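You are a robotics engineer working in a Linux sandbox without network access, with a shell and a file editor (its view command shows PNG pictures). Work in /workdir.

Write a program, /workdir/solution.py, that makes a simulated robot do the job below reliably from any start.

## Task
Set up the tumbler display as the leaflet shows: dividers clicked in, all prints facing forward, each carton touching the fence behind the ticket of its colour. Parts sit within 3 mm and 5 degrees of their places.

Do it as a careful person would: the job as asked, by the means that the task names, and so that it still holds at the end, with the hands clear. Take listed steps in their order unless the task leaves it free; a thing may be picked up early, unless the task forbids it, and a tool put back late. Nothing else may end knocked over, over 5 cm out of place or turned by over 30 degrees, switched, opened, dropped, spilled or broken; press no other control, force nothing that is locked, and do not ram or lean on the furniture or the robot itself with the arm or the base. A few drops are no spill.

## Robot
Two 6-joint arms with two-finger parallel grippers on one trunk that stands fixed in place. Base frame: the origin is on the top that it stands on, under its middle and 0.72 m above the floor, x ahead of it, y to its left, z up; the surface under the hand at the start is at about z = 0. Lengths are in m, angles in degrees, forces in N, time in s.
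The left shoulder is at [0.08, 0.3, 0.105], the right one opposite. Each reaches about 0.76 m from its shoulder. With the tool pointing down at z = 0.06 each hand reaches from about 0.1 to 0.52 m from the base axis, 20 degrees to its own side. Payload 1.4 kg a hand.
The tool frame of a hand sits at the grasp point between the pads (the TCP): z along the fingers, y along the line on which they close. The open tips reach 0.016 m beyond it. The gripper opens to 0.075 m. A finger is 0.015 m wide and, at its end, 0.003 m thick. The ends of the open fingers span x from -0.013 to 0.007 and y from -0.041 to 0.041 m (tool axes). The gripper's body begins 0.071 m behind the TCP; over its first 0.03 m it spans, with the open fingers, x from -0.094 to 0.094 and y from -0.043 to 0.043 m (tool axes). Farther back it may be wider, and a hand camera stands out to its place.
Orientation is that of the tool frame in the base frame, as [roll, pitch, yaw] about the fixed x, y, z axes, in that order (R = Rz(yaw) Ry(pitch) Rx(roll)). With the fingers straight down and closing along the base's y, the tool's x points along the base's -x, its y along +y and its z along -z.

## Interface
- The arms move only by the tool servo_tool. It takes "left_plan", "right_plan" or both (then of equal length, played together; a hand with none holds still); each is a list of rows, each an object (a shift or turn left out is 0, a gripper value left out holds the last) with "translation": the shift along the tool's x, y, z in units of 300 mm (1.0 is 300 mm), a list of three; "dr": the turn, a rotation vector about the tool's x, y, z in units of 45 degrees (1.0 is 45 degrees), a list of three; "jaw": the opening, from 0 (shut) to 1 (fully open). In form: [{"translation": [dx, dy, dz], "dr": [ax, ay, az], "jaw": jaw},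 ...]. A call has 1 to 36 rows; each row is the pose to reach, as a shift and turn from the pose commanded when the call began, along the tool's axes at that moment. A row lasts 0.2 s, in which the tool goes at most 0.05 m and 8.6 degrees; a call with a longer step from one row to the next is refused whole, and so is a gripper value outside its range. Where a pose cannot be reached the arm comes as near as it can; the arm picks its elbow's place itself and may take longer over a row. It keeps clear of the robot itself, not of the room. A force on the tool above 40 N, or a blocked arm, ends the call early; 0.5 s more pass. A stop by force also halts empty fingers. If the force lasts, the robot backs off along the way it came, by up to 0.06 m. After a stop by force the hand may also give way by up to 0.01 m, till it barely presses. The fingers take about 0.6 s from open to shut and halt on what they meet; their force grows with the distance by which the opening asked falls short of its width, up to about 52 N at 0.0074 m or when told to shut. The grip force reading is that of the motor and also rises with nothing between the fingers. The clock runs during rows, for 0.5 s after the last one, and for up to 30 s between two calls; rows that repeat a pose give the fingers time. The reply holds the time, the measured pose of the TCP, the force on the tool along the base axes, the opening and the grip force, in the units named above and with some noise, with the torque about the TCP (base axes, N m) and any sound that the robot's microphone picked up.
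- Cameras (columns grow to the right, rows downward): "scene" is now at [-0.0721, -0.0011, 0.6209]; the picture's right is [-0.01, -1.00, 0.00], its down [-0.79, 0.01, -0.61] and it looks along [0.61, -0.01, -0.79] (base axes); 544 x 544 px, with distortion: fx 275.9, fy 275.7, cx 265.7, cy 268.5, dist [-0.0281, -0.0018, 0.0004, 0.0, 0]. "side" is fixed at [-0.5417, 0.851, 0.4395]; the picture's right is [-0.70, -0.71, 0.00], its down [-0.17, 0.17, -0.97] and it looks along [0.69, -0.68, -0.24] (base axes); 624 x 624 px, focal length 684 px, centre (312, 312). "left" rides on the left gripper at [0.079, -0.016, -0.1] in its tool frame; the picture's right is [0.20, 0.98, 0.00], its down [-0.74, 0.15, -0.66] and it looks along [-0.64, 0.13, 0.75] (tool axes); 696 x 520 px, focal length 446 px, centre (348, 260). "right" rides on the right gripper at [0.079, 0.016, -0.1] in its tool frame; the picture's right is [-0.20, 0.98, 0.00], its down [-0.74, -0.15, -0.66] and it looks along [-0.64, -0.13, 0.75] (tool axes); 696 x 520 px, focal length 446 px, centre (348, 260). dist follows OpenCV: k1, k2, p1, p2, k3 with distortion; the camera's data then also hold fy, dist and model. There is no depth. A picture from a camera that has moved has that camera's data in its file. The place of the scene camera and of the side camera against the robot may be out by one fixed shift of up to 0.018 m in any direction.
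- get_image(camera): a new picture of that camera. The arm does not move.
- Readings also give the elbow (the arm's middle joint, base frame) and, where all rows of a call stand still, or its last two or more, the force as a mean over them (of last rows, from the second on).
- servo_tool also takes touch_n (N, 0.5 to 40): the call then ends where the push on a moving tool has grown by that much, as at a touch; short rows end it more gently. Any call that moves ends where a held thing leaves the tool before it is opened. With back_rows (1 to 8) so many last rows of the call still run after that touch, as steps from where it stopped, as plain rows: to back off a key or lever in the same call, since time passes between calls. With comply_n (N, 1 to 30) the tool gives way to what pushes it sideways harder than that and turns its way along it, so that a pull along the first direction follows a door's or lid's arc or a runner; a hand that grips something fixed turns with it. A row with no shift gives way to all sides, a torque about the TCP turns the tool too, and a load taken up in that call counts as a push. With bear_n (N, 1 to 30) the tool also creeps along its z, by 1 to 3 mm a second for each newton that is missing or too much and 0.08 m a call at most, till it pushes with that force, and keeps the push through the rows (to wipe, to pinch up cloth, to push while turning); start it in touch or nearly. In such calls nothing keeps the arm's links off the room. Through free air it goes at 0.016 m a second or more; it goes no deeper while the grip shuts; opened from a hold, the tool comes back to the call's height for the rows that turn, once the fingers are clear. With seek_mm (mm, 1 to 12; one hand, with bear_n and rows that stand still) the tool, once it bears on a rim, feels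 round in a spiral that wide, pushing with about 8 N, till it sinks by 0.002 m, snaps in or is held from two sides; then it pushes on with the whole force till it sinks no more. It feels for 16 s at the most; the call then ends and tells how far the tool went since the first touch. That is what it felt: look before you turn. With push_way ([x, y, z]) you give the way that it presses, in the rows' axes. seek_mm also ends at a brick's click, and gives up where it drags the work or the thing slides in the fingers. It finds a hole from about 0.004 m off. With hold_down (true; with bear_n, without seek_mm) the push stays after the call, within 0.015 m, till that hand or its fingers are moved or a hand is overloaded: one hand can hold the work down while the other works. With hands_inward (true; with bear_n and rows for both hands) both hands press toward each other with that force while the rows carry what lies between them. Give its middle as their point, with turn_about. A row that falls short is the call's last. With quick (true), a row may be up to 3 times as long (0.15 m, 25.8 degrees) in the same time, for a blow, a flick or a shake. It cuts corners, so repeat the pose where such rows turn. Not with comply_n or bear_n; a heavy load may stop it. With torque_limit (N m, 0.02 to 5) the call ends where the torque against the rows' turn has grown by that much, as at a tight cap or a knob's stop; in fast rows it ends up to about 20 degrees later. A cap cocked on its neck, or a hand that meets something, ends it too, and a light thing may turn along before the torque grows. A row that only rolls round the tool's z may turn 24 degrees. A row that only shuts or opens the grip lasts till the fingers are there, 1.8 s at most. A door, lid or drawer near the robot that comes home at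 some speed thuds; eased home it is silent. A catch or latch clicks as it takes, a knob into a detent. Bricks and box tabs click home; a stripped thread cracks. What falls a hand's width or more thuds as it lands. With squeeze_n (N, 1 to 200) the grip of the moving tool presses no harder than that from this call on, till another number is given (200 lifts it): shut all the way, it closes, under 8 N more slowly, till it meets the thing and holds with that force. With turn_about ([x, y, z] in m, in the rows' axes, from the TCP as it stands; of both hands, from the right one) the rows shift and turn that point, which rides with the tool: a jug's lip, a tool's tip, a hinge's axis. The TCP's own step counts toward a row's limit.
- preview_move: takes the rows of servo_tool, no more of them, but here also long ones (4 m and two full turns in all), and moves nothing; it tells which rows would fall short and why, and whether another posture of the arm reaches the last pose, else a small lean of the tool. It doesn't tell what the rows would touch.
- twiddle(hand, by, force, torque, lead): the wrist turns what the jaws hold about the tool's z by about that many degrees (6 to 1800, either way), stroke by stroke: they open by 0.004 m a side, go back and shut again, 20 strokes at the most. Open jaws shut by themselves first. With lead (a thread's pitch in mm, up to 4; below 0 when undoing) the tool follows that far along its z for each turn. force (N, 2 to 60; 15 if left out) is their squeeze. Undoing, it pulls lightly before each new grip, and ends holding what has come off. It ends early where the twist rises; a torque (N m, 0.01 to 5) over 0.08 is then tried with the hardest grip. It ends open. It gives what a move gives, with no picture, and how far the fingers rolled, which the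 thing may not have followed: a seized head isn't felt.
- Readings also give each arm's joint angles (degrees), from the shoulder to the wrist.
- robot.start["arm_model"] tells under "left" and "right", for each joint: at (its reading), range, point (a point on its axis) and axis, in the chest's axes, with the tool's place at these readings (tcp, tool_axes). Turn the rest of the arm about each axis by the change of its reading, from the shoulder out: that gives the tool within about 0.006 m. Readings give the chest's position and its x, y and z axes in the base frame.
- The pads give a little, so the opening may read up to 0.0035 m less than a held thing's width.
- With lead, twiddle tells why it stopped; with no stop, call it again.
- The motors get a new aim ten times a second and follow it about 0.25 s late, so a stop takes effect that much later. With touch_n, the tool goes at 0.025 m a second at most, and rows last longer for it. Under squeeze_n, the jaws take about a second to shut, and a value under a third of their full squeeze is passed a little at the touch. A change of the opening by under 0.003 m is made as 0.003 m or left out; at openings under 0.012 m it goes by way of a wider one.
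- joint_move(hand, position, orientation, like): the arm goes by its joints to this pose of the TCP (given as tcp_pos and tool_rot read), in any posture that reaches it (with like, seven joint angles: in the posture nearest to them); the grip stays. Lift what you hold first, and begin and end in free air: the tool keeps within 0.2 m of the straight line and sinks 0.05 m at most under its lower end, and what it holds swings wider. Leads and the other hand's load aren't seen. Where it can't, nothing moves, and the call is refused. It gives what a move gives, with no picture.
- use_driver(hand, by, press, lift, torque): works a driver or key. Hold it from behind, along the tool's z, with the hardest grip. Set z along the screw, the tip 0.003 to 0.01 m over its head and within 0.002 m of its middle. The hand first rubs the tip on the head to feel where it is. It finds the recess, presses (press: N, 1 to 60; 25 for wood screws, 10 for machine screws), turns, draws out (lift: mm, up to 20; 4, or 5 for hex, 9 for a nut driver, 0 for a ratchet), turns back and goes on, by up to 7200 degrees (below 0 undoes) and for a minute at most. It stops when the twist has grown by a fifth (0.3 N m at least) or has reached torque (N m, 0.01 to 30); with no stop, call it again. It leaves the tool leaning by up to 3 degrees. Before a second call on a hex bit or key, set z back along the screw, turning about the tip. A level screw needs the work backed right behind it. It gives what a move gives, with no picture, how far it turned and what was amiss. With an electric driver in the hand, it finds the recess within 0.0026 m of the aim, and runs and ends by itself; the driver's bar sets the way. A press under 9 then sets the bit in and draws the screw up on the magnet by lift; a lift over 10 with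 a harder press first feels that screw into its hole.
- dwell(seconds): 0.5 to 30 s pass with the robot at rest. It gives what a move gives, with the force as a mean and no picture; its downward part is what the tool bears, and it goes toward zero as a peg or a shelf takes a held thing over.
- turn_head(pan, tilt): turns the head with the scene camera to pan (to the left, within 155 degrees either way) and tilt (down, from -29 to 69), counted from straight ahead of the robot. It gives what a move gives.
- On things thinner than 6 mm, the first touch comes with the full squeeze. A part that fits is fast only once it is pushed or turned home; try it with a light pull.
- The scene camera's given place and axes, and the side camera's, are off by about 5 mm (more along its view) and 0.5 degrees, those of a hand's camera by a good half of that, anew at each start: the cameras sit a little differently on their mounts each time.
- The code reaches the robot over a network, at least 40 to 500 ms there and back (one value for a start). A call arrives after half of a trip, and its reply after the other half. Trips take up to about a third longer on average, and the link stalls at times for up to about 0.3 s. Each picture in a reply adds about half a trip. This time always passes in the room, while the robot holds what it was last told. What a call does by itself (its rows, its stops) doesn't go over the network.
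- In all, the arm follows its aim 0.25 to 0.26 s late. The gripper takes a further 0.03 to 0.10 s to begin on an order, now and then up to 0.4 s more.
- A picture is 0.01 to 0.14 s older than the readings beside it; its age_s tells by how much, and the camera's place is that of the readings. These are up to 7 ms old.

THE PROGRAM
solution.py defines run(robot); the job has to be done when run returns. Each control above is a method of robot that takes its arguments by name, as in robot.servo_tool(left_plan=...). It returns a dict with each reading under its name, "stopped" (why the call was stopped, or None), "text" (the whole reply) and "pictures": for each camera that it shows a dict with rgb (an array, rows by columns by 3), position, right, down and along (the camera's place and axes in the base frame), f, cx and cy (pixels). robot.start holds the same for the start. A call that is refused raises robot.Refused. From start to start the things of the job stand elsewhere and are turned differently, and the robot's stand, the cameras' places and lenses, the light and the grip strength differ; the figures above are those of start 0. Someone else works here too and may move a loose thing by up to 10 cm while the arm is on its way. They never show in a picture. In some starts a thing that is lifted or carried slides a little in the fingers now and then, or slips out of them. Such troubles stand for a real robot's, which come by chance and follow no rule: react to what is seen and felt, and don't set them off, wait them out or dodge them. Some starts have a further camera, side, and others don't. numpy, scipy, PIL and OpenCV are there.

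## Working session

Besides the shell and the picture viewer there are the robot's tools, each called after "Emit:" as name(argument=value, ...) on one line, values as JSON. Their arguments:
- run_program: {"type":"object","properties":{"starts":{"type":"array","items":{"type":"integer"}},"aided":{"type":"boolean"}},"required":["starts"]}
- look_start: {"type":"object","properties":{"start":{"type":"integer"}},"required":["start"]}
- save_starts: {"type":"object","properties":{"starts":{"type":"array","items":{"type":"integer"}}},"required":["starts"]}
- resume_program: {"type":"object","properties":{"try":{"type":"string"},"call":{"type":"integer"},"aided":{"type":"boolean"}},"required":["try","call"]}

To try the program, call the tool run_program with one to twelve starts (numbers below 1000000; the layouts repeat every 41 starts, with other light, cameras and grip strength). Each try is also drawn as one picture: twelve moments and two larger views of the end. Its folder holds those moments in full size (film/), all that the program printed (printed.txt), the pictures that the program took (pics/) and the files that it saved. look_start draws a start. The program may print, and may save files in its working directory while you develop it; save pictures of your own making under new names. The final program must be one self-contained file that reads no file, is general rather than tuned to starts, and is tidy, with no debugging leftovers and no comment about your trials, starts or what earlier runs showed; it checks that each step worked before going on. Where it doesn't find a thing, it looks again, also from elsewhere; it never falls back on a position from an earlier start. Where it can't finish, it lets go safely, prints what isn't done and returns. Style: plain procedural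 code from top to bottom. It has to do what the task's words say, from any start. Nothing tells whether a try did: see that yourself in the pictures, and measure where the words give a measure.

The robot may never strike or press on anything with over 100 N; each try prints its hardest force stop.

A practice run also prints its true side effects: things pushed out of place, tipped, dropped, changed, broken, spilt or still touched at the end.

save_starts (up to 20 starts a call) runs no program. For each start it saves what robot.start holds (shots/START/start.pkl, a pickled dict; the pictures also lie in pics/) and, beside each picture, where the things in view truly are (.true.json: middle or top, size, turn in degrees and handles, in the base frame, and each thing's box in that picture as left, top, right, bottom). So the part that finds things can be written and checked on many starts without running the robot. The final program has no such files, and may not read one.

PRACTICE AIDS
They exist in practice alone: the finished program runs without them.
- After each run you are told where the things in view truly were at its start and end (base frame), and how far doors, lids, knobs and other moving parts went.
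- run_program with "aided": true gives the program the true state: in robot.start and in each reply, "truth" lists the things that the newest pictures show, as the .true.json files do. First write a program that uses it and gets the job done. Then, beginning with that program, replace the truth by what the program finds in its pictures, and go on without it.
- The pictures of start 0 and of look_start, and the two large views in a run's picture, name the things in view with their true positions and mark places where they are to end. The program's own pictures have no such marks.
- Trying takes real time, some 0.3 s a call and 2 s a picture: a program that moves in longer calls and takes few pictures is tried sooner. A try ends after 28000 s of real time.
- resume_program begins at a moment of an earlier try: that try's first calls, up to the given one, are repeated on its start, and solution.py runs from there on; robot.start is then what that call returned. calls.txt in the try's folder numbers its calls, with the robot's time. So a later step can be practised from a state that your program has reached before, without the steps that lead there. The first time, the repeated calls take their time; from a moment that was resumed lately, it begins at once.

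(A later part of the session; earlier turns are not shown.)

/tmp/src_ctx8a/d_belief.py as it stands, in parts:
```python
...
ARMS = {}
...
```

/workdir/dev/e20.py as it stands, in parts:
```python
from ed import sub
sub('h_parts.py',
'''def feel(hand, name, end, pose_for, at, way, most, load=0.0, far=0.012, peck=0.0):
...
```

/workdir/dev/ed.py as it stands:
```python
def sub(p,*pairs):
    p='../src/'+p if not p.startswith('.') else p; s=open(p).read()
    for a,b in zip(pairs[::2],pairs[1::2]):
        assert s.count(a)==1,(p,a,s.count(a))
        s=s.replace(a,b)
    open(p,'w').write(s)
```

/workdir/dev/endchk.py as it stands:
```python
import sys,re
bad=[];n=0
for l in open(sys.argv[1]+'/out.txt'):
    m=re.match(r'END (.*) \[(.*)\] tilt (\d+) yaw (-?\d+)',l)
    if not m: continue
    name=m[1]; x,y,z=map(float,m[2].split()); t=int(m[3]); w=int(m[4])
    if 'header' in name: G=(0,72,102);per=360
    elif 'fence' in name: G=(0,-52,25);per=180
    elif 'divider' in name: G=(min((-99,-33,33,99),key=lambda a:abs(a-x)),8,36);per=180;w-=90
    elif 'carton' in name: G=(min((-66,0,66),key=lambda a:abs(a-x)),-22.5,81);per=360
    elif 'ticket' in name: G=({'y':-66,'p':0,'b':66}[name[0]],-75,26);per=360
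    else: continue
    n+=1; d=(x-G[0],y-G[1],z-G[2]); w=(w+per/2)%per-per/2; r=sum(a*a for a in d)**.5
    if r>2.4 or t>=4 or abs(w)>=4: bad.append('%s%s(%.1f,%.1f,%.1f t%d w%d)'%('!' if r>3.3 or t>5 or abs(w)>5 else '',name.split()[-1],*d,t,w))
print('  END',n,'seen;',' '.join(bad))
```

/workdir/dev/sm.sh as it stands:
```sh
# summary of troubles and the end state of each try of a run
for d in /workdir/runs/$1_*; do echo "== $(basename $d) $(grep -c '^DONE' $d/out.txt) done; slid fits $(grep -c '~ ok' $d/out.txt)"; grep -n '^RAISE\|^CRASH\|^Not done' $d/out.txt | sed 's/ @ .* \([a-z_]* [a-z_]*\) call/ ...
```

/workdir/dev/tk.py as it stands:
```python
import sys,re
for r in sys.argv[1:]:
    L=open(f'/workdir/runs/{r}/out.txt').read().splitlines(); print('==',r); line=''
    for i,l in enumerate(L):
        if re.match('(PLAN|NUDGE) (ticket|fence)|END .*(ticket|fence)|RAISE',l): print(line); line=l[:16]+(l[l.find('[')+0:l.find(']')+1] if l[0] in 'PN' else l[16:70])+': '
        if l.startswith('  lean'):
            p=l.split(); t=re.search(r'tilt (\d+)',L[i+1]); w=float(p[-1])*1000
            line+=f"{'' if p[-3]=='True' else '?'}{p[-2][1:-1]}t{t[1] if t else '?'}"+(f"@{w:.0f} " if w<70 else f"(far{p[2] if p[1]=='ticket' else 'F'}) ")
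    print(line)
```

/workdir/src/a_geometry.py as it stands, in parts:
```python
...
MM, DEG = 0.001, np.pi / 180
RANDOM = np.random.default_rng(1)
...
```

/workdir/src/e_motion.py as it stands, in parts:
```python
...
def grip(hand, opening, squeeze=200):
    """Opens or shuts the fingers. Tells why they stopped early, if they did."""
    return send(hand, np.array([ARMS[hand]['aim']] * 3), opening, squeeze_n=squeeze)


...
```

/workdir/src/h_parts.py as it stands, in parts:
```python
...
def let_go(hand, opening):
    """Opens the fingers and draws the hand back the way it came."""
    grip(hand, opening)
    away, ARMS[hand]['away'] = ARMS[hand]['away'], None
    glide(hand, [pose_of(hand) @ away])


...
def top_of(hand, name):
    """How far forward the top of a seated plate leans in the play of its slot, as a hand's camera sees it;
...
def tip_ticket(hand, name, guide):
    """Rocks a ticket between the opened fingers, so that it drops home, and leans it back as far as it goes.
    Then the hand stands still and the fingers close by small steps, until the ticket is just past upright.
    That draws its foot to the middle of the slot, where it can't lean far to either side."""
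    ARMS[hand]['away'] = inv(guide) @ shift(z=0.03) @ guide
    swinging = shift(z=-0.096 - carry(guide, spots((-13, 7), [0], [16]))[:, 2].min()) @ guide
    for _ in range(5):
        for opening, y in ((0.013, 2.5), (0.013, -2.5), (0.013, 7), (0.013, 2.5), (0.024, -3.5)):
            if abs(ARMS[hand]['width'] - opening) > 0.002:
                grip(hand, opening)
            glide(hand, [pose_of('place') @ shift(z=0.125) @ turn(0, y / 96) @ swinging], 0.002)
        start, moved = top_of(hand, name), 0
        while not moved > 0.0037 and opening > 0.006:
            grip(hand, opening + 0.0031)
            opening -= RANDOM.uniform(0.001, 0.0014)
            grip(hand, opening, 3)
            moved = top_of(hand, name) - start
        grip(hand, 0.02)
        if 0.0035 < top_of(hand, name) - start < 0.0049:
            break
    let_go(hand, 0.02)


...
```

Emit:
run_program(starts=[263], aided=true)

```text
start 263: the program ran to its end; ended at 880 s after 713 calls; force stops 0; side effects: none; picture: runs/034_start263/film.png
truly, at the start (base frame, m): display deck middle [0.265, -0.25, 0.019], turned -91.0 degrees; front fence middle [0.388, 0.05, 0.023], turned -90.0 degrees; header board middle [0.434, 0.05, 0.1], turned -90.0 degrees; little tumbler carton middle [0.401, -0.547, 0.063], turned 93.0 degrees; yellow price ticket middle [0.22, -0.53, 0.024], turned -90.0 degrees; little tumbler carton middle [0.36, -0.654, 0.063], turned 34.0 degrees; pink price ticket middle [0.22, -0.592, 0.024], turned -90.0 degrees; little tumbler carton middle [0.381, -0.432, 0.063], turned 122.0 degrees; blue price ticket middle [0.22, -0.468, 0.024], turned -90.0 degrees; lane divider middle [0.26, 0.08, 0.034], turned -90.0 degrees; lane divider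 middle [0.26, 0.04, 0.034], turned -90.0 degrees; lane divider middle [0.26, 0.0, 0.034], turned -90.0 degrees; lane divider middle [0.26, -0.04, 0.034], turned -90.0 degrees; leaflet middle [0.581, -0.475, 0.133], turned -80.0 degrees; tumbler shipping case middle [0.65, 0.26, 0.068], turned -87.0 degrees
truly, at the end (base frame, m): display deck middle [0.3, -0.255, 0.019], turned -78.0 degrees; front fence middle [0.388, 0.05, 0.023], turned -90.0 degrees; header board middle [0.434, 0.05, 0.1], turned -90.0 degrees; little tumbler carton middle [0.401, -0.547, 0.063], turned 93.0 degrees; yellow price ticket middle [0.213, -0.205, 0.026], turned -78.0 degrees; little tumbler carton middle [0.36, -0.654, 0.063], turned 34.0 degrees; pink price ticket middle [0.226, -0.27, 0.026], turned -78.0 degrees; little tumbler carton middle [0.381, -0.432, 0.063], turned 122.0 degrees; blue price ticket middle [0.24, -0.335, 0.026], turned -78.0 degrees; lane divider middle [0.26, 0.08, 0.034], turned -90.0 degrees; lane divider middle [0.26, 0.04, 0.034], turned -90.0 degrees; lane divider middle [0.26, 0.0, 0.034], turned -90.0 degrees; lane divider middle [0.26, -0.04, 0.034], turned -90.0 degrees
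```

```bash
cd /workdir; python3 dev/tk.py 034_start263 | sed 's/-[23].[6-9]t5@[0-9]* /. /g; s/-3.0t5@[0-9]* /. /g'
```

```text
== 034_start263

PLAN ticket 2 -6[0.0 0.0 37.0 | 0.0 180.0 0.0]: -3.1t5@24 -3.1t5@23 -3.1t5@22 . 1.1t2@20 1.1t2@20 
PLAN ticket 3 0 [0.0 0.0 37.0 | 0.0 180.0 0.0]: . . . . . 0.3t0@19 0.3t0@15 0.3t0@16 0.3t0@15 0.2t0@14 0.3t0@13 2.8t5@10 2.8t5@20 . . . . 2.8t5@18 2.8t5@18 . . . . 2.8t5@20 2.8t5@20 . . 0.5t0@20 0.2t0@20 0.2t0@20 0.2t0@15 0.2t0@15 0.3t0@13 0.2t0@15 0.3t0@13 2.8t5@10 2.8t5@20 . . . . . . -2.2t4@18 2.5t5@14 2.5t5@20 
PLAN ticket 1 66[0.0 0.0 37.0 | 0.0 180.0 0.0]: . . . . . . . -0.7t1@16 -0.7t1@15 2.9t5@12 2.9t5@20 . . . . . . . 2.8t5@14 2.8t5@20 . . . . 2.8t5@17 2.8t5@20 . . . -0.4t1@18 0.3t0@19 0.3t0@18 0.3t0@17 0.3t0@16 1.0t1@12 1.1t1@20 
NUDGE ticket 1 r[0.0 -4.8 45.8 | 2.2 -169.5 -32.9]: . . . . . 2.2t4@16 2.2t4@20 . . . . . 2.9t5@19 2.9t5@18 . . . . 1.4t2@17 1.4t2@20 
NUDGE ticket 2 r[-6.0 -4.8 45.8 | -157.7 -2.0 10.3]: -3.3t5@24 -3.3t5@24 . 3.1t5@19 3.1t5@19 -3.2t5@24 -3.2t5@24 -3.1t5@22 1.0t2@18 1.4t2@21 
NUDGE ticket 3 r[0.0 -4.8 45.8 | -157.7 2.0 -10.3]: -3.1t5@24 . . . 2.9t5@19 2.9t5@19 . . -3.1t5@22 0.6t0@18 0.5t0@19 0.4t0@18 0.5t0@17 0.2t0@16 0.4t0@13 0.4t0@13 0.5t1@12 1.2t2@12 1.4t2@20 
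END front fence [-280.0 149.5 23.0] tilt 0 yaw -12: 
END yellow price ticket [-67.0 -74.7 26.0] tilt 0 yaw 0: 
END pink price ticket [-0.7 -75.5 26.0] tilt 2 yaw 0: 
END blue price ticket [65.8 -75.3 26.0] tilt 2 yaw 0: 
```

```bash
cd /workdir; python3 - <<'E'
import pickle,numpy as np
L=pickle.load(open('runs/033_start263/log.pkl','rb'))
idx=[j for j,m in enumerate(L) if m[4] is not None and abs(m[4]-0.024)<1e-6]
for s in (idx[3],idx[6],idx[7]):
    p0=None; line=''
    for m in L[s+1:s+28]:
        r=m[6];h=m[1]
        if len(m[2])>4 and p0 is not None: break
        p=np.array(r[h+'_tcp_pos'])*1000
        if p0 is None: p0=p; continue
        line+=f"{m[4]*1000:.1f}>{r[h+'_gripper_width']*1000:.1f}({np.linalg.norm(p-p0):.1f}) "
    print(line)
E
```

```text
27.1>26.9(0.4) 22.4>22.1(0.6) 25.5>24.9(0.7) 20.8>21.0(0.5) 23.9>24.1(0.3) 19.2>19.0(0.4) 22.3>22.1(0.4) 17.6>17.9(0.6) 20.7>21.0(0.6) 16.0>16.0(0.7) 19.1>19.0(0.7) 14.4>14.0(0.7) 17.5>17.1(0.8) 12.8>12.9(0.7) 15.9>16.0(0.7) 11.6>12.0(0.8) 14.7>15.1(0.8) 10.4>10.1(0.8) 13.5>12.9(0.8) 9.2>10.1(0.9) 12.3>12.9(0.7) 8.0>8.1(0.7) 11.1>11.2(0.7) 6.8>6.2(0.7) 9.9>10.1(0.7) 5.2>5.0(0.8) Traceback (most recent call last):
  File "<stdin>", line 11, in <module>
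TypeError: unsupported operand type(s) for *: 'NoneType' and 'int'
```

```bash
cd /workdir/dev; export PYTHONPATH=/workdir/dev; python3 - <<'E'
from ed import sub
sub('h_parts.py',
"""        start, moved = top_of(hand, name), 0
        while not moved > 0.0037 and opening > 0.006:
            grip(hand, opening + 0.0031)
            opening -= RANDOM.uniform(0.001, 0.0014)
            grip(hand, opening, 3)
            moved = top_of(hand, name) - start
        grip(hand, 0.02)
""","""        start = top_of(hand, name)
        for opening in np.arange(23, 5, -1) * MM:
            grip(hand, opening + 0.0042)
            grip(hand, opening)
            if top_of(hand, name) - start > 0.0037:
                break
        grip(hand, max(0.02, opening + 0.0042))
""",
"    let_go(hand, 0.02)\n","    let_go(hand, ARMS[hand]['width'])\n")
E
python3 build.py; cat ../src/f_search.py
```

```text
# ---------------------------------------------------------------- finding things anywhere on the table

# Ranges of hue (degrees) and of saturation.
PAINTS = {'green': (100, 165, 0.3, 1), 'red': (345, 16, 0.45, 1), 'slate': (185, 275, 0.03, 0.33),
          'yellow': (39, 64, 0.48, 1), 'pink': (310, 358, 0.2, 0.7), 'blue': (192, 225, 0.33, 1),
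          'wood': (18, 38, 0.42, 0.85), 'table': (15, 55, 0.17, 0.5), 'white': (0, 359.9, 0, 0.2)}


def spots(xs, ys, zs):
    return np.array(np.meshgrid(xs, ys, zs)).reshape(3, -1).T * MM


def marks_of(name):
    """Points on a thing with the paints that they may show. The first set is the most telling."""
    if 'carton' in name:
        return [([name.split()[0]], spots((-22, 0, 22), (-22, 0, 22), [125.2])),
                ([name.split()[0]], np.vstack([spots((-28.2, 28.2), (-22, 22), (10, 40, 70, 100)),
                                               spots((-22, 22), (-28.2, 28.2), (10, 40, 70, 100))]))]
    return {'deck': [(['red'], spots(range(-115, 116, 23), (-82, -68), [18.2])),
                     (['slate'], spots((-115, -66, 0, 66, 115), (-40, -10, 20, 50), [18.2]))],
            'header rack': [(['green'], spots(range(-96, 97, 32), [-2.2], (50, 85, 120, 150, 188))),
                            (['wood'], spots(range(-105, 106, 35), (-58.2, -22), [21.2]))],
            'divider rack': [(['wood'], np.vstack([spots((-50.2, 50.2), range(-70, 71, 20), [10]),
                                                   spots((-30, 0, 30), (-70, -40, 0, 40, 70), [15.7])])),
                             (['white'], spots((-42, 0, 42), (-60, -20, 20, 60), [62.2])),
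                             (['table'], np.vstack([spots((-75, 75), (-60, 0, 60), [1]), spots((-30, 30), (-105, 105), [1])]))],
            'ticket rack': [(list(LANES), spots(np.add.outer((-62, 0, 62), (-19, 0, 19)).ravel(), [-1.7], (20, 39))),
                            (['wood'], spots(range(-90, 91, 20), [-13.2], (4, 12)))],
            'leaflet stand': [(['white'], carry(LEAFLET_LEAN, spots(range(-200, 201, 50), [-2], range(15, 300, 46)))),
                              (['table'], np.vstack([spots(range(-200, 201, 40), [-20], [1]), spots((-230, 230), (0, 20), [1])]))]}[name]


def painted(view, paints):
    """Where the picture shows one of these paints."""
    hue, saturation, value = cv2.split(cv2.cvtColor(view['rgb'] / 255, cv2.COLOR_RGB2HSV))
    out = np.zeros(hue.shape, bool)
    for paint in paints:
        first, last, least, most = PAINTS[paint]
        out |= (((hue - first) % 360 <= (last - first) % 360) & (saturation >= least) & (saturation <= most)
                & (value > np.median(value) * (0.6 if paint == 'white' else 0.2)))
    return out


def edge_match(view, uv, normals, reach):
    """From 1 for points on an edge of their direction in the picture to 0 for those a reach away."""
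    ways = np.rint(np.arctan2(normals[..., 1], normals[..., 0]) * WAYS / np.pi).astype(int) % WAYS
    far = pixel(view['far'].transpose(1, 2, 0), uv)
    return np.maximum(0, 1 - np.take_along_axis(far, ways[..., None], -1)[..., 0] / reach)


def guesses(view, model, marks, near, within):
    """Poses on the table, not far from a point, at which the marks fall on their paints and the model on edges."""
    camera, masks = pose_of(view['camera']), [painted(view, paints) for paints, _ in marks]
    pixels = np.argwhere(masks[0] & (view['free'] > 1))[:, ::-1]
    pixels = pixels[RANDOM.integers(len(pixels), size=100000)] if len(pixels) else pixels
    rays = np.c_[pixels, np.ones(len(pixels))] @ inv(view['K']).T @ camera[:3, :3].T
    yaw, points = RANDOM.uniform(-np.pi, np.pi, len(rays)), marks[0][1][RANDOM.integers(len(marks[0][1]), size=len(rays))]
    lengths = (points[:, 2] - camera[2, 3]) / np.minimum(rays[:, 2], -0.01)
    tries = np.c_[(camera[:3, 3] + rays * lengths[:, None] - carry(turn(2, yaw), points[:, None])[:, 0])[:, :2], yaw]
    tries = tries[norm(tries[:, :2] - near, axis=1) < within][:20000]
    some = RANDOM.permutation(np.flatnonzero(model['points'][:, 2] > 0.003))[:60]
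    ends = np.array([model['points'][some], model['points'][some] + model['ways'][some] * 2 * MM], np.float32)
    for reach in (12, 8, 5) if len(tries) else ():
        if reach < 12:
            tries = np.vstack([tries, np.repeat(tries, 60, 0) + RANDOM.normal(size=(60 * len(tries), 3)) * reach * (MM, MM, DEG)])
        poses = (inv(camera) @ place(*tries.T)).astype(np.float32)
        uv, ahead = (project(view, carry(poses, points)) for points in ends)
        score = 0.1 + edge_match(view, uv, (ahead - uv)[..., ::-1] * (1, -1), reach).mean(1)
        for mask, (_, points) in zip(masks, marks):
            points = carry(poses, points.astype(np.float32))
            uv = project(view, points)
            score *= (0.05 + np.where(points[..., 2] < pixel(view['free'], uv), pixel(mask, uv), 0.3).mean(1)) ** 0.7
        rest, tries = tries[np.argsort(-score)[:3000]], []
        while len(rest) and len(tries) < 60:
            tries.append(rest[0])
            rest = rest[np.hypot(norm(rest[:, :2] - rest[0, :2], axis=1) / 0.015, wrap(rest[:, 2] - rest[0, 2]) / 0.3) > 1]
        tries = np.array(tries)
    return place(*tries.T)


def search(view, name, near=(0.3, 0), within=0.75):
    """Looks for a thing that stands on the table within a distance of a point. Gives its pose, or None."""
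    camera, marks, kind = pose_of(view['camera']), marks_of(name), 'carton' if 'carton' in name else name
    riders = riders_of(name)
    solids = [(SHAPES[kind], np.eye(4))] + [(THINGS[part]['shape'], THINGS[part]['at']) for part in riders]
    if name not in THINGS:
        solids += [(SHAPES[part.split()[0]], at) for part, at in RACKS.get(name, {}).items()]
    model, own = joined(solids), [box(at, *part) for solid, at in solids for part in solid['blocks']]
    others = boxes_of([thing for thing in THINGS if thing != name and thing not in riders])
    masks, found = [painted(view, paints) for paints, _ in marks], []

    def rating(T, share=None):
        boxes, seen_as = own + [(to_box @ T, half) for to_box, half in others], inv(camera) @ T
        if share is None:
            k, uv, normals = in_sight(view, model, seen_as, boxes)
            share = edge_match(view, uv, normals, 6).sum() / (len(k) + 10)
        for mask, (_, points) in zip(masks, marks):
            at = carry(seen_as, points)
            uv = project(view, at)
            seen = (at[:, 2] < pixel(view['free'], uv)) & ~hidden(points, inv(seen_as)[:3, 3], boxes)
            share *= ((pixel(mask, uv[seen]).sum() + 0.3) / (seen.sum() + 1.5)) ** (1 / len(marks))
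        return share

    poses = [T for T in guesses(view, model, marks, near, within) if gap(carry(T, model['points'][::9]), 0, others) > -0.015]
    for T in sorted(poses, key=rating, reverse=True)[:6]:
        spread = np.diag([8 * MM, 8 * MM, 3 * MM, 1 * DEG, 1 * DEG, 7 * DEG])
        z, _, share, seen = fit(view, model, inv(camera) @ T, spread, own + [(to_box @ T, half) for to_box, half in others])
        T = T @ nudge(spread @ z)
        found.append((rating(T, share * seen / (seen + 10)), place(*T[:2, 3], yaw_of(T))))
    found.sort(key=lambda pair: -pair[0])
    DEV.found = found  #D
    return found[0][1] if found and found[0][0] > 0.35 else None


def visible(view, points):
    """Which of these points (base frame) the camera sees."""
    camera = pose_of(view['camera'])
    at = carry(inv(camera), points)
    return (at[:, 2] > 0.02) & (at[:, 2] < pixel(view['free'], project(view, at))) & ~hidden(points, camera[:3, 3], boxes_of(THINGS))


def shown(view, points):
    """The pixels of those of these points that the camera sees."""
    return project(view, carry(inv(pose_of(view['camera'])), points[visible(view, points)]))


def read_print(view, name):
    """Adds what a view shows of a carton or a ticket to the votes for which of its four sides is the front.
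    A carton has a pale oval in front and a bar code at the back; a ticket has a dark price in front, and a colour."""
    thing = THINGS[name]
    for side in range(0, 4, 1 if thing['kind'] == 'carton' else 2):
        face = pose_of(name) @ turn(2, side * 90 * DEG) @ shift(y=-(SIZE[thing['kind']][1] / 2 + 0.2) * MM)
        eye = (inv(face) @ pose_of(view['camera']))[:3, 3]
        if -eye[1] < 0.25 * norm(eye):
            continue
        if thing['kind'] == 'ticket':
            uv = shown(view, carry(face, spots(range(-18, 19, 2), [0], range(17, 34, 2))))
            if len(uv) > 100 and thing['on'] == 'ticket rack':
                thing['paints'] += [pixel(painted(view, [paint]), uv).mean() for paint in LANES]
                dark, light = np.percentile(pixel(view['rgb'], uv).sum(1), (8, 75))
                thing['votes'][[side, 2 - side]] += np.array([2, -2]) * (0.6 - dark / light) * (np.ptp(uv, axis=0).min() > 14)
            continue
        tints = [np.log(pixel(view['rgb'], shown(view, carry(face, spots(xs, [0], zs)))) + 8) for xs, zs in
                 (((-20, -14, 14, 20), (96, 101, 118)), ((-18, 18), (45, 52, 59, 66)), ((-15, -5, 5, 15), (13, 17)))]
        plain, oval, bars = (tint - tint.mean(1, keepdims=True) for tint in tints)
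        for front, patch in ((side, oval), ((side + 2) % 4, bars)):
            if len(plain) > 2 and len(patch) > 2:
                paint = np.median(plain, 0)
                thing['votes'][front] += (np.clip(1 - patch @ paint / (paint @ paint), 0, 0.8).mean() - 0.3) * len(patch) / 8


def face_front(name):
    """Turns a carton's or a ticket's frame to its front, as the votes stand. Tells whether they are clear."""
    thing = THINGS[name]
    front = thing['votes'].argmax()
    if front:
        displace(name, (0, 0, 0, 0, 0, front * 90 * DEG), ON_TABLE if thing['kind'] == 'carton' else IN_SLOT)
        thing['votes'] = np.roll(thing['votes'], -front)
    return thing['votes'][0] > thing['votes'][1:].max() + 0.3
```

Emit:
run_program(starts=[266,267,268,269,270,271], aided=true)

```text
start 266: the program ran to its end; ended at 1922 s after 1281 calls; force stops 0; side effects: none; picture: runs/035_start266/film.png
truly, at the start (base frame, m): display deck middle [0.296, -0.067, 0.019], turned -9.0 degrees; front fence middle [0.438, 0.2, 0.023], turned -90.0 degrees; header board middle [0.484, 0.2, 0.1], turned -90.0 degrees; little tumbler carton middle [0.475, -0.428, 0.063], turned 87.0 degrees; yellow price ticket middle [0.27, -0.38, 0.024], turned -90.0 degrees; little tumbler carton middle [0.323, -0.404, 0.063], turned 21.0 degrees; pink price ticket middle [0.27, -0.442, 0.024], turned -90.0 degrees; little tumbler carton middle [0.361, -0.268, 0.063], turned 93.0 degrees; blue price ticket middle [0.27, -0.318, 0.024], turned -90.0 degrees; lane divider middle [0.31, 0.23, 0.034], turned -90.0 degrees; lane divider middle [0.31, 0.19, 0.034], turned -90.0 degrees; lane divider middle [0.31, 0.15, 0.034], turned -90.0 degrees; lane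 divider middle [0.31, 0.11, 0.034], turned -90.0 degrees; leaflet middle [0.647, -0.218, 0.133], turned -85.0 degrees; tumbler shipping case middle [0.7, 0.41, 0.068], turned -87.0 degrees
truly, at the end (base frame, m): display deck middle [0.23, -0.069, 0.019], turned -111.0 degrees; front fence middle [0.182, -0.05, 0.025], turned -111.0 degrees; header board middle [0.299, -0.095, 0.102], turned -111.0 degrees; little tumbler carton middle [0.232, -0.002, 0.081], turned -111.0 degrees; yellow price ticket middle [0.184, 0.019, 0.026], turned -111.0 degrees; little tumbler carton middle [0.21, -0.061, 0.081], turned -111.0 degrees; pink price ticket middle [0.16, -0.041, 0.026], turned -111.0 degrees; little tumbler carton middle [0.185, -0.125, 0.081], turned -111.0 degrees; blue price ticket middle [0.136, -0.103, 0.026], turned -111.0 degrees; lane divider middle [0.273, 0.021, 0.036], turned -111.0 degrees; lane divider middle [0.249, -0.041, 0.036], turned -111.0 degrees; lane divider middle [0.202, -0.164, 0.036], turned -111.0 degrees; lane divider middle [0.226, -0.102, 0.036], turned -111.0 degrees

start 267: the program ran to its end; ended at 2177 s after 1518 calls; force stops 0; side effects: none; picture: runs/035_start267/film.png
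truly, at the start (base frame, m): display deck middle [0.215, 0.01, 0.019], turned -117.0 degrees; front fence middle [0.438, 0.3, 0.023], turned -90.0 degrees; header board middle [0.484, 0.3, 0.1], turned -90.0 degrees; little tumbler carton middle [0.482, -0.273, 0.063], turned -132.0 degrees; yellow price ticket middle [0.27, -0.28, 0.024], turned -90.0 degrees; little tumbler carton middle [0.361, -0.402, 0.063], turned -5.0 degrees; pink price ticket middle [0.27, -0.342, 0.024], turned -90.0 degrees; little tumbler carton middle [0.507, -0.075, 0.063], turned 24.0 degrees; blue price ticket middle [0.27, -0.218, 0.024], turned -90.0 degrees; lane divider middle [0.31, 0.33, 0.034], turned -90.0 degrees; lane divider middle [0.31, 0.29, 0.034], turned -90.0 degrees; lane divider middle [0.31, 0.25, 0.034], turned -90.0 degrees; lane divider middle [0.31, 0.21, 0.034], turned -90.0 degrees; leaflet middle [0.684, -0.047, 0.133], turned -82.0 degrees; tumbler shipping case middle [0.7, 0.51, 0.068], turned -87.0 degrees
truly, at the end (base frame, m): display deck middle [0.317, -0.008, 0.019], turned -143.0 degrees; front fence middle [0.286, 0.035, 0.025], turned -143.0 degrees; header board middle [0.36, -0.066, 0.102], turned -143.0 degrees; little tumbler carton middle [0.357, 0.05, 0.081], turned -144.0 degrees; yellow price ticket middle [0.325, 0.093, 0.026], turned -143.0 degrees; little tumbler carton middle [0.303, 0.011, 0.081], turned -143.0 degrees; pink price ticket middle [0.271, 0.053, 0.026], turned -143.0 degrees; little tumbler carton middle [0.25, -0.03, 0.081], turned -144.0 degrees; blue price ticket middle [0.219, 0.014, 0.026], turned -143.0 degrees; lane divider middle [0.242, -0.073, 0.036], turned -143.0 degrees; lane divider middle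 [0.295, -0.034, 0.036], turned -143.0 degrees; lane divider middle [0.348, 0.006, 0.036], turned -144.0 degrees; lane divider middle [0.401, 0.045, 0.036], turned -144.0 degrees

start 268: the program ran to its end; ended at 1700 s after 1202 calls; force stops 0; side effects: none; picture: runs/035_start268/film.png
truly, at the start (base frame, m): display deck middle [0.379, -0.225, 0.019], turned 178.0 degrees; front fence middle [0.388, 0.1, 0.023], turned -90.0 degrees; header board middle [0.434, 0.1, 0.1], turned -90.0 degrees; little tumbler carton middle [0.414, -0.52, 0.063], turned 61.0 degrees; yellow price ticket middle [0.22, -0.48, 0.024], turned -90.0 degrees; little tumbler carton middle [0.323, -0.614, 0.063], turned 2.0 degrees; pink price ticket middle [0.22, -0.542, 0.024], turned -90.0 degrees; little tumbler carton middle [0.35, -0.423, 0.063], turned -64.0 degrees; blue price ticket middle [0.22, -0.418, 0.024], turned -90.0 degrees; lane divider middle [0.26, 0.13, 0.034], turned -90.0 degrees; lane divider middle [0.26, 0.09, 0.034], turned -90.0 degrees; lane divider middle [0.26, 0.05, 0.034], turned -90.0 degrees; lane divider middle [0.26, 0.01, 0.034], turned -90.0 degrees; leaflet middle [0.65, -0.321, 0.133], turned -87.0 degrees; tumbler shipping case middle [0.65, 0.31, 0.068], turned -87.0 degrees
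truly, at the end (base frame, m): display deck middle [0.36, -0.194, 0.019], turned -51.0 degrees; front fence middle [0.32, -0.227, 0.025], turned -51.0 degrees; header board middle [0.419, -0.148, 0.102], turned -51.0 degrees; little tumbler carton middle [0.301, -0.156, 0.081], turned -51.0 degrees; yellow price ticket middle [0.26, -0.189, 0.026], turned -51.0 degrees; little tumbler carton middle [0.343, -0.208, 0.081], turned -51.0 degrees; pink price ticket middle [0.301, -0.241, 0.026], turned -51.0 degrees; little tumbler carton middle [0.383, -0.258, 0.081], turned -51.0 degrees; blue price ticket middle [0.342, -0.292, 0.026], turned -51.0 degrees; lane divider middle [0.429, -0.266, 0.036], turned -51.0 degrees; lane divider middle [0.387, -0.215, 0.036], turned -51.0 degrees; lane divider middle [0.346, -0.163, 0.036], turned -52.0 degrees; lane divider middle [0.305, -0.112, 0.036], turned -52.0 degrees

start 269: the program ran to its end; ended at 1694 s after 1183 calls; force stops 0; side effects: none; picture: runs/035_start269/film.png
truly, at the start (base frame, m): display deck middle [0.308, 0.003, 0.019], turned -16.0 degrees; front fence middle [0.438, 0.3, 0.023], turned -90.0 degrees; header board middle [0.484, 0.3, 0.1], turned -90.0 degrees; little tumbler carton middle [0.424, -0.295, 0.063], turned 77.0 degrees; yellow price ticket middle [0.27, -0.28, 0.024], turned -90.0 degrees; little tumbler carton middle [0.409, -0.384, 0.063], turned 1.0 degrees; pink price ticket middle [0.27, -0.342, 0.024], turned -90.0 degrees; little tumbler carton middle [0.457, -0.211, 0.063], turned 86.0 degrees; blue price ticket middle [0.27, -0.218, 0.024], turned -90.0 degrees; lane divider middle [0.31, 0.33, 0.034], turned -90.0 degrees; lane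 divider middle [0.31, 0.29, 0.034], turned -90.0 degrees; lane divider middle [0.31, 0.25, 0.034], turned -90.0 degrees; lane divider middle [0.31, 0.21, 0.034], turned -90.0 degrees; leaflet middle [0.627, -0.137, 0.133], turned -84.0 degrees
truly, at the end (base frame, m): display deck middle [0.334, -0.008, 0.019], turned -122.0 degrees; front fence middle [0.29, 0.02, 0.025], turned 58.0 degrees; header board middle [0.395, -0.046, 0.102], turned -122.0 degrees; little tumbler carton middle [0.352, 0.061, 0.081], turned -121.0 degrees; yellow price ticket middle [0.306, 0.088, 0.026], turned -122.0 degrees; little tumbler carton middle [0.314, 0.003, 0.081], turned -122.0 degrees; pink price ticket middle [0.271, 0.032, 0.026], turned -122.0 degrees; little tumbler carton middle [0.28, -0.051, 0.081], turned -122.0 degrees; blue price ticket middle [0.235, -0.022, 0.026], turned -122.0 degrees; lane divider middle [0.288, -0.096, 0.036], turned -123.0 degrees; lane divider middle [0.323, -0.04, 0.036], turned -122.0 degrees; lane divider middle [0.359, 0.016, 0.036], turned -122.0 degrees; lane divider middle [0.394, 0.072, 0.036], turned -122.0 degrees

start 270: the program ran to its end; ended at 2492 s after 1755 calls; force stops 0; side effects: none; picture: runs/035_start270/film.png
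truly, at the start (base frame, m): display deck middle [0.267, -0.133, 0.019], turned -36.0 degrees; front fence middle [0.338, 0.15, 0.023], turned -90.0 degrees; header board middle [0.384, 0.15, 0.1], turned -90.0 degrees; little tumbler carton middle [0.388, -0.38, 0.063], turned -99.0 degrees; yellow price ticket middle [0.17, -0.43, 0.024], turned -90.0 degrees; little tumbler carton middle [0.256, -0.558, 0.063], turned 42.0 degrees; pink price ticket middle [0.17, -0.492, 0.024], turned -90.0 degrees; little tumbler carton middle [0.266, -0.404, 0.063], turned 84.0 degrees; blue price ticket middle [0.17, -0.368, 0.024], turned -90.0 degrees; lane divider middle [0.21, 0.18, 0.034], turned -90.0 degrees; lane divider middle [0.21, 0.14, 0.034], turned -90.0 degrees; lane divider middle [0.21, 0.1, 0.034], turned -90.0 degrees; lane divider middle [0.21, 0.06, 0.034], turned -90.0 degrees; leaflet middle [0.551, -0.319, 0.133], turned -86.0 degrees; tumbler shipping case middle [0.6, 0.36, 0.068], turned -87.0 degrees
truly, at the end (base frame, m): display deck middle [0.348, -0.274, 0.019], turned -73.0 degrees; front fence middle [0.298, -0.29, 0.025], turned 107.0 degrees; header board middle [0.419, -0.252, 0.102], turned -73.0 degrees; little tumbler carton middle [0.308, -0.216, 0.081], turned -72.0 degrees; yellow price ticket middle [0.257, -0.233, 0.026], turned -73.0 degrees; little tumbler carton middle [0.328, -0.28, 0.081], turned -73.0 degrees; pink price ticket middle [0.277, -0.297, 0.026], turned -73.0 degrees; little tumbler carton middle [0.349, -0.346, 0.081], turned -73.0 degrees; blue price ticket middle [0.296, -0.36, 0.026], turned -73.0 degrees; lane divider middle [0.366, -0.303, 0.036], turned -73.0 degrees; lane divider middle [0.326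, -0.177, 0.036], turned -73.0 degrees; lane divider middle [0.346, -0.24, 0.036], turned -73.0 degrees; lane divider middle [0.386, -0.366, 0.036], turned -73.0 degrees

start 271: the program ran to its end; ended at 2798 s after 1662 calls; force stops 0; side effects: none; picture: runs/035_start271/film.png
truly, at the start (base frame, m): display deck middle [0.243, -0.137, 0.019], turned 96.0 degrees; front fence middle [0.388, 0.15, 0.023], turned -90.0 degrees; header board middle [0.434, 0.15, 0.1], turned -90.0 degrees; little tumbler carton middle [0.355, -0.436, 0.063], turned 69.0 degrees; yellow price ticket middle [0.22, -0.43, 0.024], turned -90.0 degrees; little tumbler carton middle [0.447, -0.487, 0.063], turned 17.0 degrees; pink price ticket middle [0.22, -0.492, 0.024], turned -90.0 degrees; little tumbler carton middle [0.311, -0.343, 0.063], turned 109.0 degrees; blue price ticket middle [0.22, -0.368, 0.024], turned -90.0 degrees; lane divider middle [0.26, 0.18, 0.034], turned -90.0 degrees; lane divider middle [0.26, 0.14, 0.034], turned -90.0 degrees; lane divider middle [0.26, 0.1, 0.034], turned -90.0 degrees; lane divider middle [0.26, 0.06, 0.034], turned -90.0 degrees; tumbler shipping case middle [0.65, 0.36, 0.068], turned -87.0 degrees
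truly, at the end (base frame, m): display deck middle [0.32, -0.168, 0.019], turned 56.0 degrees; front fence middle [0.364, -0.196, 0.025], turned -124.0 degrees; header board middle [0.258, -0.127, 0.102], turned 56.0 degrees; little tumbler carton middle [0.302, -0.233, 0.081], turned 58.0 degrees; yellow price ticket middle [0.347, -0.264, 0.026], turned 56.0 degrees; little tumbler carton middle [0.34, -0.178, 0.081], turned 56.0 degrees; pink price ticket middle [0.383, -0.209, 0.026], turned 56.0 degrees; little tumbler carton middle [0.376, -0.123, 0.081], turned 56.0 degrees; blue price ticket middle [0.419, -0.155, 0.026], turned 56.0 degrees; lane divider middle [0.295, -0.191, 0.036], turned 56.0 degrees; lane divider middle [0.259, -0.246, 0.036], turned 56.0 degrees; lane divider middle [0.368, -0.081, 0.036], turned 56.0 degrees; lane divider middle [0.331, -0.136, 0.036], turned 56.0 degrees
```

```bash
cd /workdir; bash dev/sm.sh 035 140 6; python3 dev/tk.py 035_start{266,267,268,269,270,271} | sed 's/-[23].[0-9]t5@[0-9]* /./g; s/\[[^]]*\]//' | grep -v '^END\|^$\|^RAISE' | cut -c1-260; grep -h '  sides' runs/035_*/out.txt | tr -d '\n'
```

```text
== 035_start266 12 done; slid fits 0
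74:RAISE 1 the deck is not where it was @ close_on lose 48
  END 12 seen; carton(2.7,0.4,0.0 t0 w0) carton(2.4,0.6,0.0 t0 w0)
== 035_start267 12 done; slid fits 1
608:RAISE 1 a pose is out of reach @ take glide 568
610:RAISE 2 a pose is out of reach @ get_clear glide 568
  END 12 seen; ticket(-1.2,-0.8,0.0 t4 w0)
== 035_start268 12 done; slid fits 0
  END 12 seen; board(1.4,2.8,0.0 t2 w0)
== 035_start269 12 done; slid fits 2
  END 12 seen; carton(-2.1,1.2,0.0 t0 w1)
== 035_start270 16 done; slid fits 1
  END 12 seen; fence(0.7,-0.5,0.0 t5 w0) !carton(3.1,2.4,0.0 t0 w0)
== 035_start271 14 done; slid fits 2
  END 12 seen; board(-0.7,2.3,0.0 t1 w0) carton(2.9,0.3,0.0 t0 w0) carton(2.6,1.2,0.0 t0 w0)
== 035_start266
PLAN fence 0 0.8: 
NUDGE fence left: -1.0t0(farF) -1.0t0(farF) 
PLAN ticket 2 -6: ........-3.3t4@16 1.9t5@15 2.0t5@20 -4.1t5@24 -4.2t5@23 -4.1t5@22 -4.1t5@21 -4.1t5@20 -3.5t4@19 -2.9t3@18 0.1t2@17 0.2t2@21 
PLAN ticket 3 0 : -4.3t5@24 -4.3t5@23 -4.4t5@22 -4.3t5@21 -4.3t5@20 -4.2t5@19 -4.2t5@18 -4.0t5@17 -3.6t4@16 -3.0t3@15 0.6t3@14 0.7t3@20 -4.4t5@24 -4.3t5@23 -4.2t5@22 -4.3t5@21 -4.2t5@20 -4.3t5@19 -4.2t5@18 -4.2t5@17 -4.2t5@16 -0.8t0@15 -0.7t0@14 -0.7t0@20 
PLAN ticket 1 66: .........-1.0t1@15 -0.6t0@14 -0.6t0@13 -0.5t0@12 -0.5t0@11 -0.2t1@10 2.2t5@9 2.2t5@20 -4.1t5@24 -4.0t5@23 -4.1t5@22 -4.1t5@20 -4.0t5@20 -4.1t5@19 -0.6t0@18 -0.7t0@17 -0.6t0@16 -0.6t0@15 -0.6t0@14 -0.6t0@12 -0.2t1@12 -3.2t3@20 -4.3t5@24 -4.3t5
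NUDGE fence left: -0.7t0(farF) -0.7t0(farF) 1.1t2(far1) 1.1t2(far1) -1.3t2(far2) -1.8t2(far2) 0.4t0(far3) 0.1t0(far3) 
== 035_start267
PLAN fence 0 0.8: 
NUDGE fence left: 1.3t4(farF) 1.4t4(farF) 
PLAN ticket 2 -6: ....-4.0t5@20 -4.0t5@19 -4.1t5@18 -4.2t5@17 -4.2t5@16 -4.3t5@15 -4.3t5@14 -4.3t5@13 -4.1t5@12 -1.5t0@11 -1.3t0@10 -1.4t0@8 -1.5t0@9 -1.6t0@7 1.4t5@6 1.6t5@20 -4.4t5@24 -4.4t5@23 -4.4t5@22 -4.4t5@20 -4.4t5@20 -4.5t5@19 -4.5t5@18 -4.5t5@17 -4.5
PLAN ticket 3 0 : -4.2t5@24 -4.2t5@23 -4.3t5@22 -4.1t5@21 -1.0t0@20 -1.0t0@19 -1.1t0@18 -1.1t0@17 -0.9t0@16 -1.0t0@15 -1.0t0@14 1.0t4@13 1.2t4@20 -4.5t5@24 -4.5t5@23 -4.5t5@22 -4.4t5@21 -4.4t5@20 -4.1t5@19 -1.7t1@18 -0.9t1@17 -0.9t1@16 -1.0t1@15 -0.9t1@14 -0.9
PLAN ticket 1 66: ...........-3.2t4@13 0.2t2@12 0.2t2@11 0.1t2@10 0.1t2@8 0.1t2@8 0.0t2@7 0.7t4@6 1.9t5@20 -4.2t5@24 -4.2t5@23 -4.3t5@22 -4.3t5@21 -4.3t5@20 -4.3t5@19 -4.4t5@18 -4.4t5@17 -4.4t5@16 -4.4t5@15 -4.0t5@14 0.0t2@13 0.1t2@20 0.2t1(farF) 0.3t1(farF) 0
NUDGE ticket 2 l: -2.2t4@24 1.2t2@23 1.1t2@22 1.2t2@21 1.1t2@20 1.1t2@20 1.1t2@18 1.6t4@17 1.6t4@21 2.0t4(far2) 1.9t4(far2) 1.1t2(far3) 1.2t2(far3) 
== 035_start268
PLAN fence 0 0.5: 
NUDGE fence righ: -0.5t0(farF) -0.9t0(farF) 
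PLAN ticket 2 -6: .......-2.6t4@17 -0.2t0@16 -0.2t0@15 -0.2t0@14 -0.2t0@13 0.1t0@12 2.6t5@11 2.7t5@20 ........0.1t0@16 0.1t0@15 0.1t0@14 0.1t0@13 0.1t0@12 0.1t0@11 1.1t2@10 1.1t2@20 
PLAN ticket 3 0 : .....-2.4t4@19 -0.1t0@18 -0.1t0@17 -0.1t0@16 -0.1t0@15 0.1t0@14 1.9t4@13 1.9t4@20 ......-2.4t4@18 1.3t2@17 1.3t2@21 
PLAN ticket 1 66: ....0.4t0@20 -0.2t0@19 -0.2t0@18 -0.2t0@17 -0.2t0@16 1.0t2@15 1.0t2@20 -0.2t0(farF) 0.2t0(farF) 1.1t2(far1) 1.2t2(far1) 1.1t2(far2) 0.9t2(far2) 1.1t2(far3) 1.2t2(far3) 
== 035_start269
PLAN fence 0 0.8: 
NUDGE fence righ: -0.2t0(farF) -0.1t0(farF) 
PLAN ticket 2 -6: ..-4.0t5@22 .-1.7t1@20 -1.9t1@19 -1.8t1@18 -1.7t1@17 0.3t2@16 0.3t2@20 
PLAN ticket 3 0 : ..-4.0t5@22 -3.5t4@21 0.0t1@20 -0.2t1@24 
PLAN ticket 1 66: ?-0.0t5@24 ?-0.0t5@23 ?-0.0t5@22 ?-0.0t5@21 ?-0.0t5@20 ?-0.0t5@19 ?-0.0t5@18 ?-0.0t5@17 ?-0.0t5@16 ?-0.0t5@15 ?-0.0t0@14 ?-0.0t0@13 ?-0.0t0@12 ?-0.0t0@11 ?-0.0t0@10 ?-0.0t2@8 ?-0.0t2@9 ?-0.0t2@8 ?-0.0t4@6 2.2t5@20 ......-0.8t1@18 -0.4t0@17 -0
NUDGE ticket 1 r: ....0.3t1@20 0.4t1@24 0.9t1(far1) 0.7t1(far1) 1.2t2(far2) 1.0t2(far2) 2.5t0(far3) -3.9t0(far3) 
== 035_start270
PLAN fence 0 0.7: 
NUDGE fence left: 2.2t5(farF) 2.1t5(farF) 
NUDGE fence left: -0.5t0(farF) -0.4t0(farF) 
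PLAN ticket 2 -6: .....-2.7t4@19 2.7t5@18 2.7t5@22 ......0.2t0@18 0.2t0@17 0.2t0@16 0.2t0@15 0.2t0@14 0.2t0@13 0.9t1@12 0.9t1@20 
PLAN ticket 3 0 : ....-2.2t4@20 1.0t2@19 1.0t2@23 
PLAN ticket 1 66: .....0.1t0@19 0.1t0@18 0.1t0@17 0.1t0@16 0.1t0@15 0.1t0@14 0.4t1@13 2.6t5@12 2.6t5@20 .....-2.3t4@19 -0.1t0@18 -0.2t0@17 -0.1t0@16 -0.1t0@15 0.3t1@14 2.2t4@13 2.2t4@20 .....-2.5t4@19 -1.9t3@18 2.6t5@17 2.7t5@21 ....0.2t0@20 0.1t0@19 0.1t0@18 
NUDGE fence righ: -1.5t2(farF) -1.4t2(farF) 1.3t2(far1) -2.3t2(far1) -0.3t0(far2) -0.3t0(far2) -0.1t0(far3) -0.1t0(far3) 0.8t5(farF) 1.7t5(farF) 1.1t2(far1) -1.7t2(far1) -0.1t0(far2) -0.0t0(far2) 0.2t0(far3) -3.3t0(far3) 
== 035_start271
PLAN fence 0 0.7: 
NUDGE fence left: 1.6t4(farF) 1.6t4(farF) 
NUDGE fence left: 1.2t3(farF) 1.2t3(farF) 
PLAN ticket 2 -6: ..........-2.0t4@14 3.2t5@13 3.0t5@20 ............0.6t2@12 0.6t2@20 
PLAN ticket 3 0 : ........?-0.0t5@16 .1.1t5@14 ............?-0.0t5@13 -1.5t4@12 -0.2t2@11 -0.2t2@10 ?-0.0t2@8 1.8t2@8 2.1t2@20 
PLAN ticket 1 66: ..........0.5t0@14 0.5t0@13 0.5t0@12 0.5t0@11 0.5t0@10 0.9t1@8 2.8t5@8 2.9t5@20 ......-2.2t4@18 0.9t1@18 0.8t1@22 2.5t5(farF) 2.4t5(farF) 
NUDGE fence righ: 0.2t0(farF) 0.1t0(farF) 0.5t0(far1) 0.4t0(far1) -2.8t5(far2) -2.9t5(far2) 
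NUDGE ticket 2 r: .......-0.0t0@17 -0.0t0@16 0.1t0@15 0.0t0@14 -0.2t0@13 -0.1t0@12 0.5t1@11 -2.4t3@20 .....-2.2t4@20 1.8t3@18 1.8t3@22 1.9t3(far2) 1.5t3(far2) -2.6t5(far3) -2.6t5(far3) 
NUDGE ticket 3 r: .........?-0.0t5@15 .1.5t2@13 1.8t2@20 1.5t2(far3) 1.1t2(far3) 
  sides [7.6 -8.8]  sides [8.4 -3.9]  sides [7.2 -8.6]  sides [2.9 -4.5]  sides [2.9 -5.4]  sides [3.3 -4.6]  sides [6.3 -3.8]  sides [8.1 -1.4]  sides [8.4 -1.3]  sides [6.1 -4.4]  sides [4.6 -2.9]  sides [3.2 -3.2]  sides [3.5 -5.5]  sides [4.8 -5.9]  sides [5.3 -8.3]  sides [7.1 -0.7]  sides [7.1 -6.6]  sides [7.7 -5.8]  sides [6.3 -4.7]  sides [4.2 -5.3]  sides [4.5 -6.1]  sides [5.0 -7.4]  sides [10.1 -7.9]  sides [3.2 -6.8]
```

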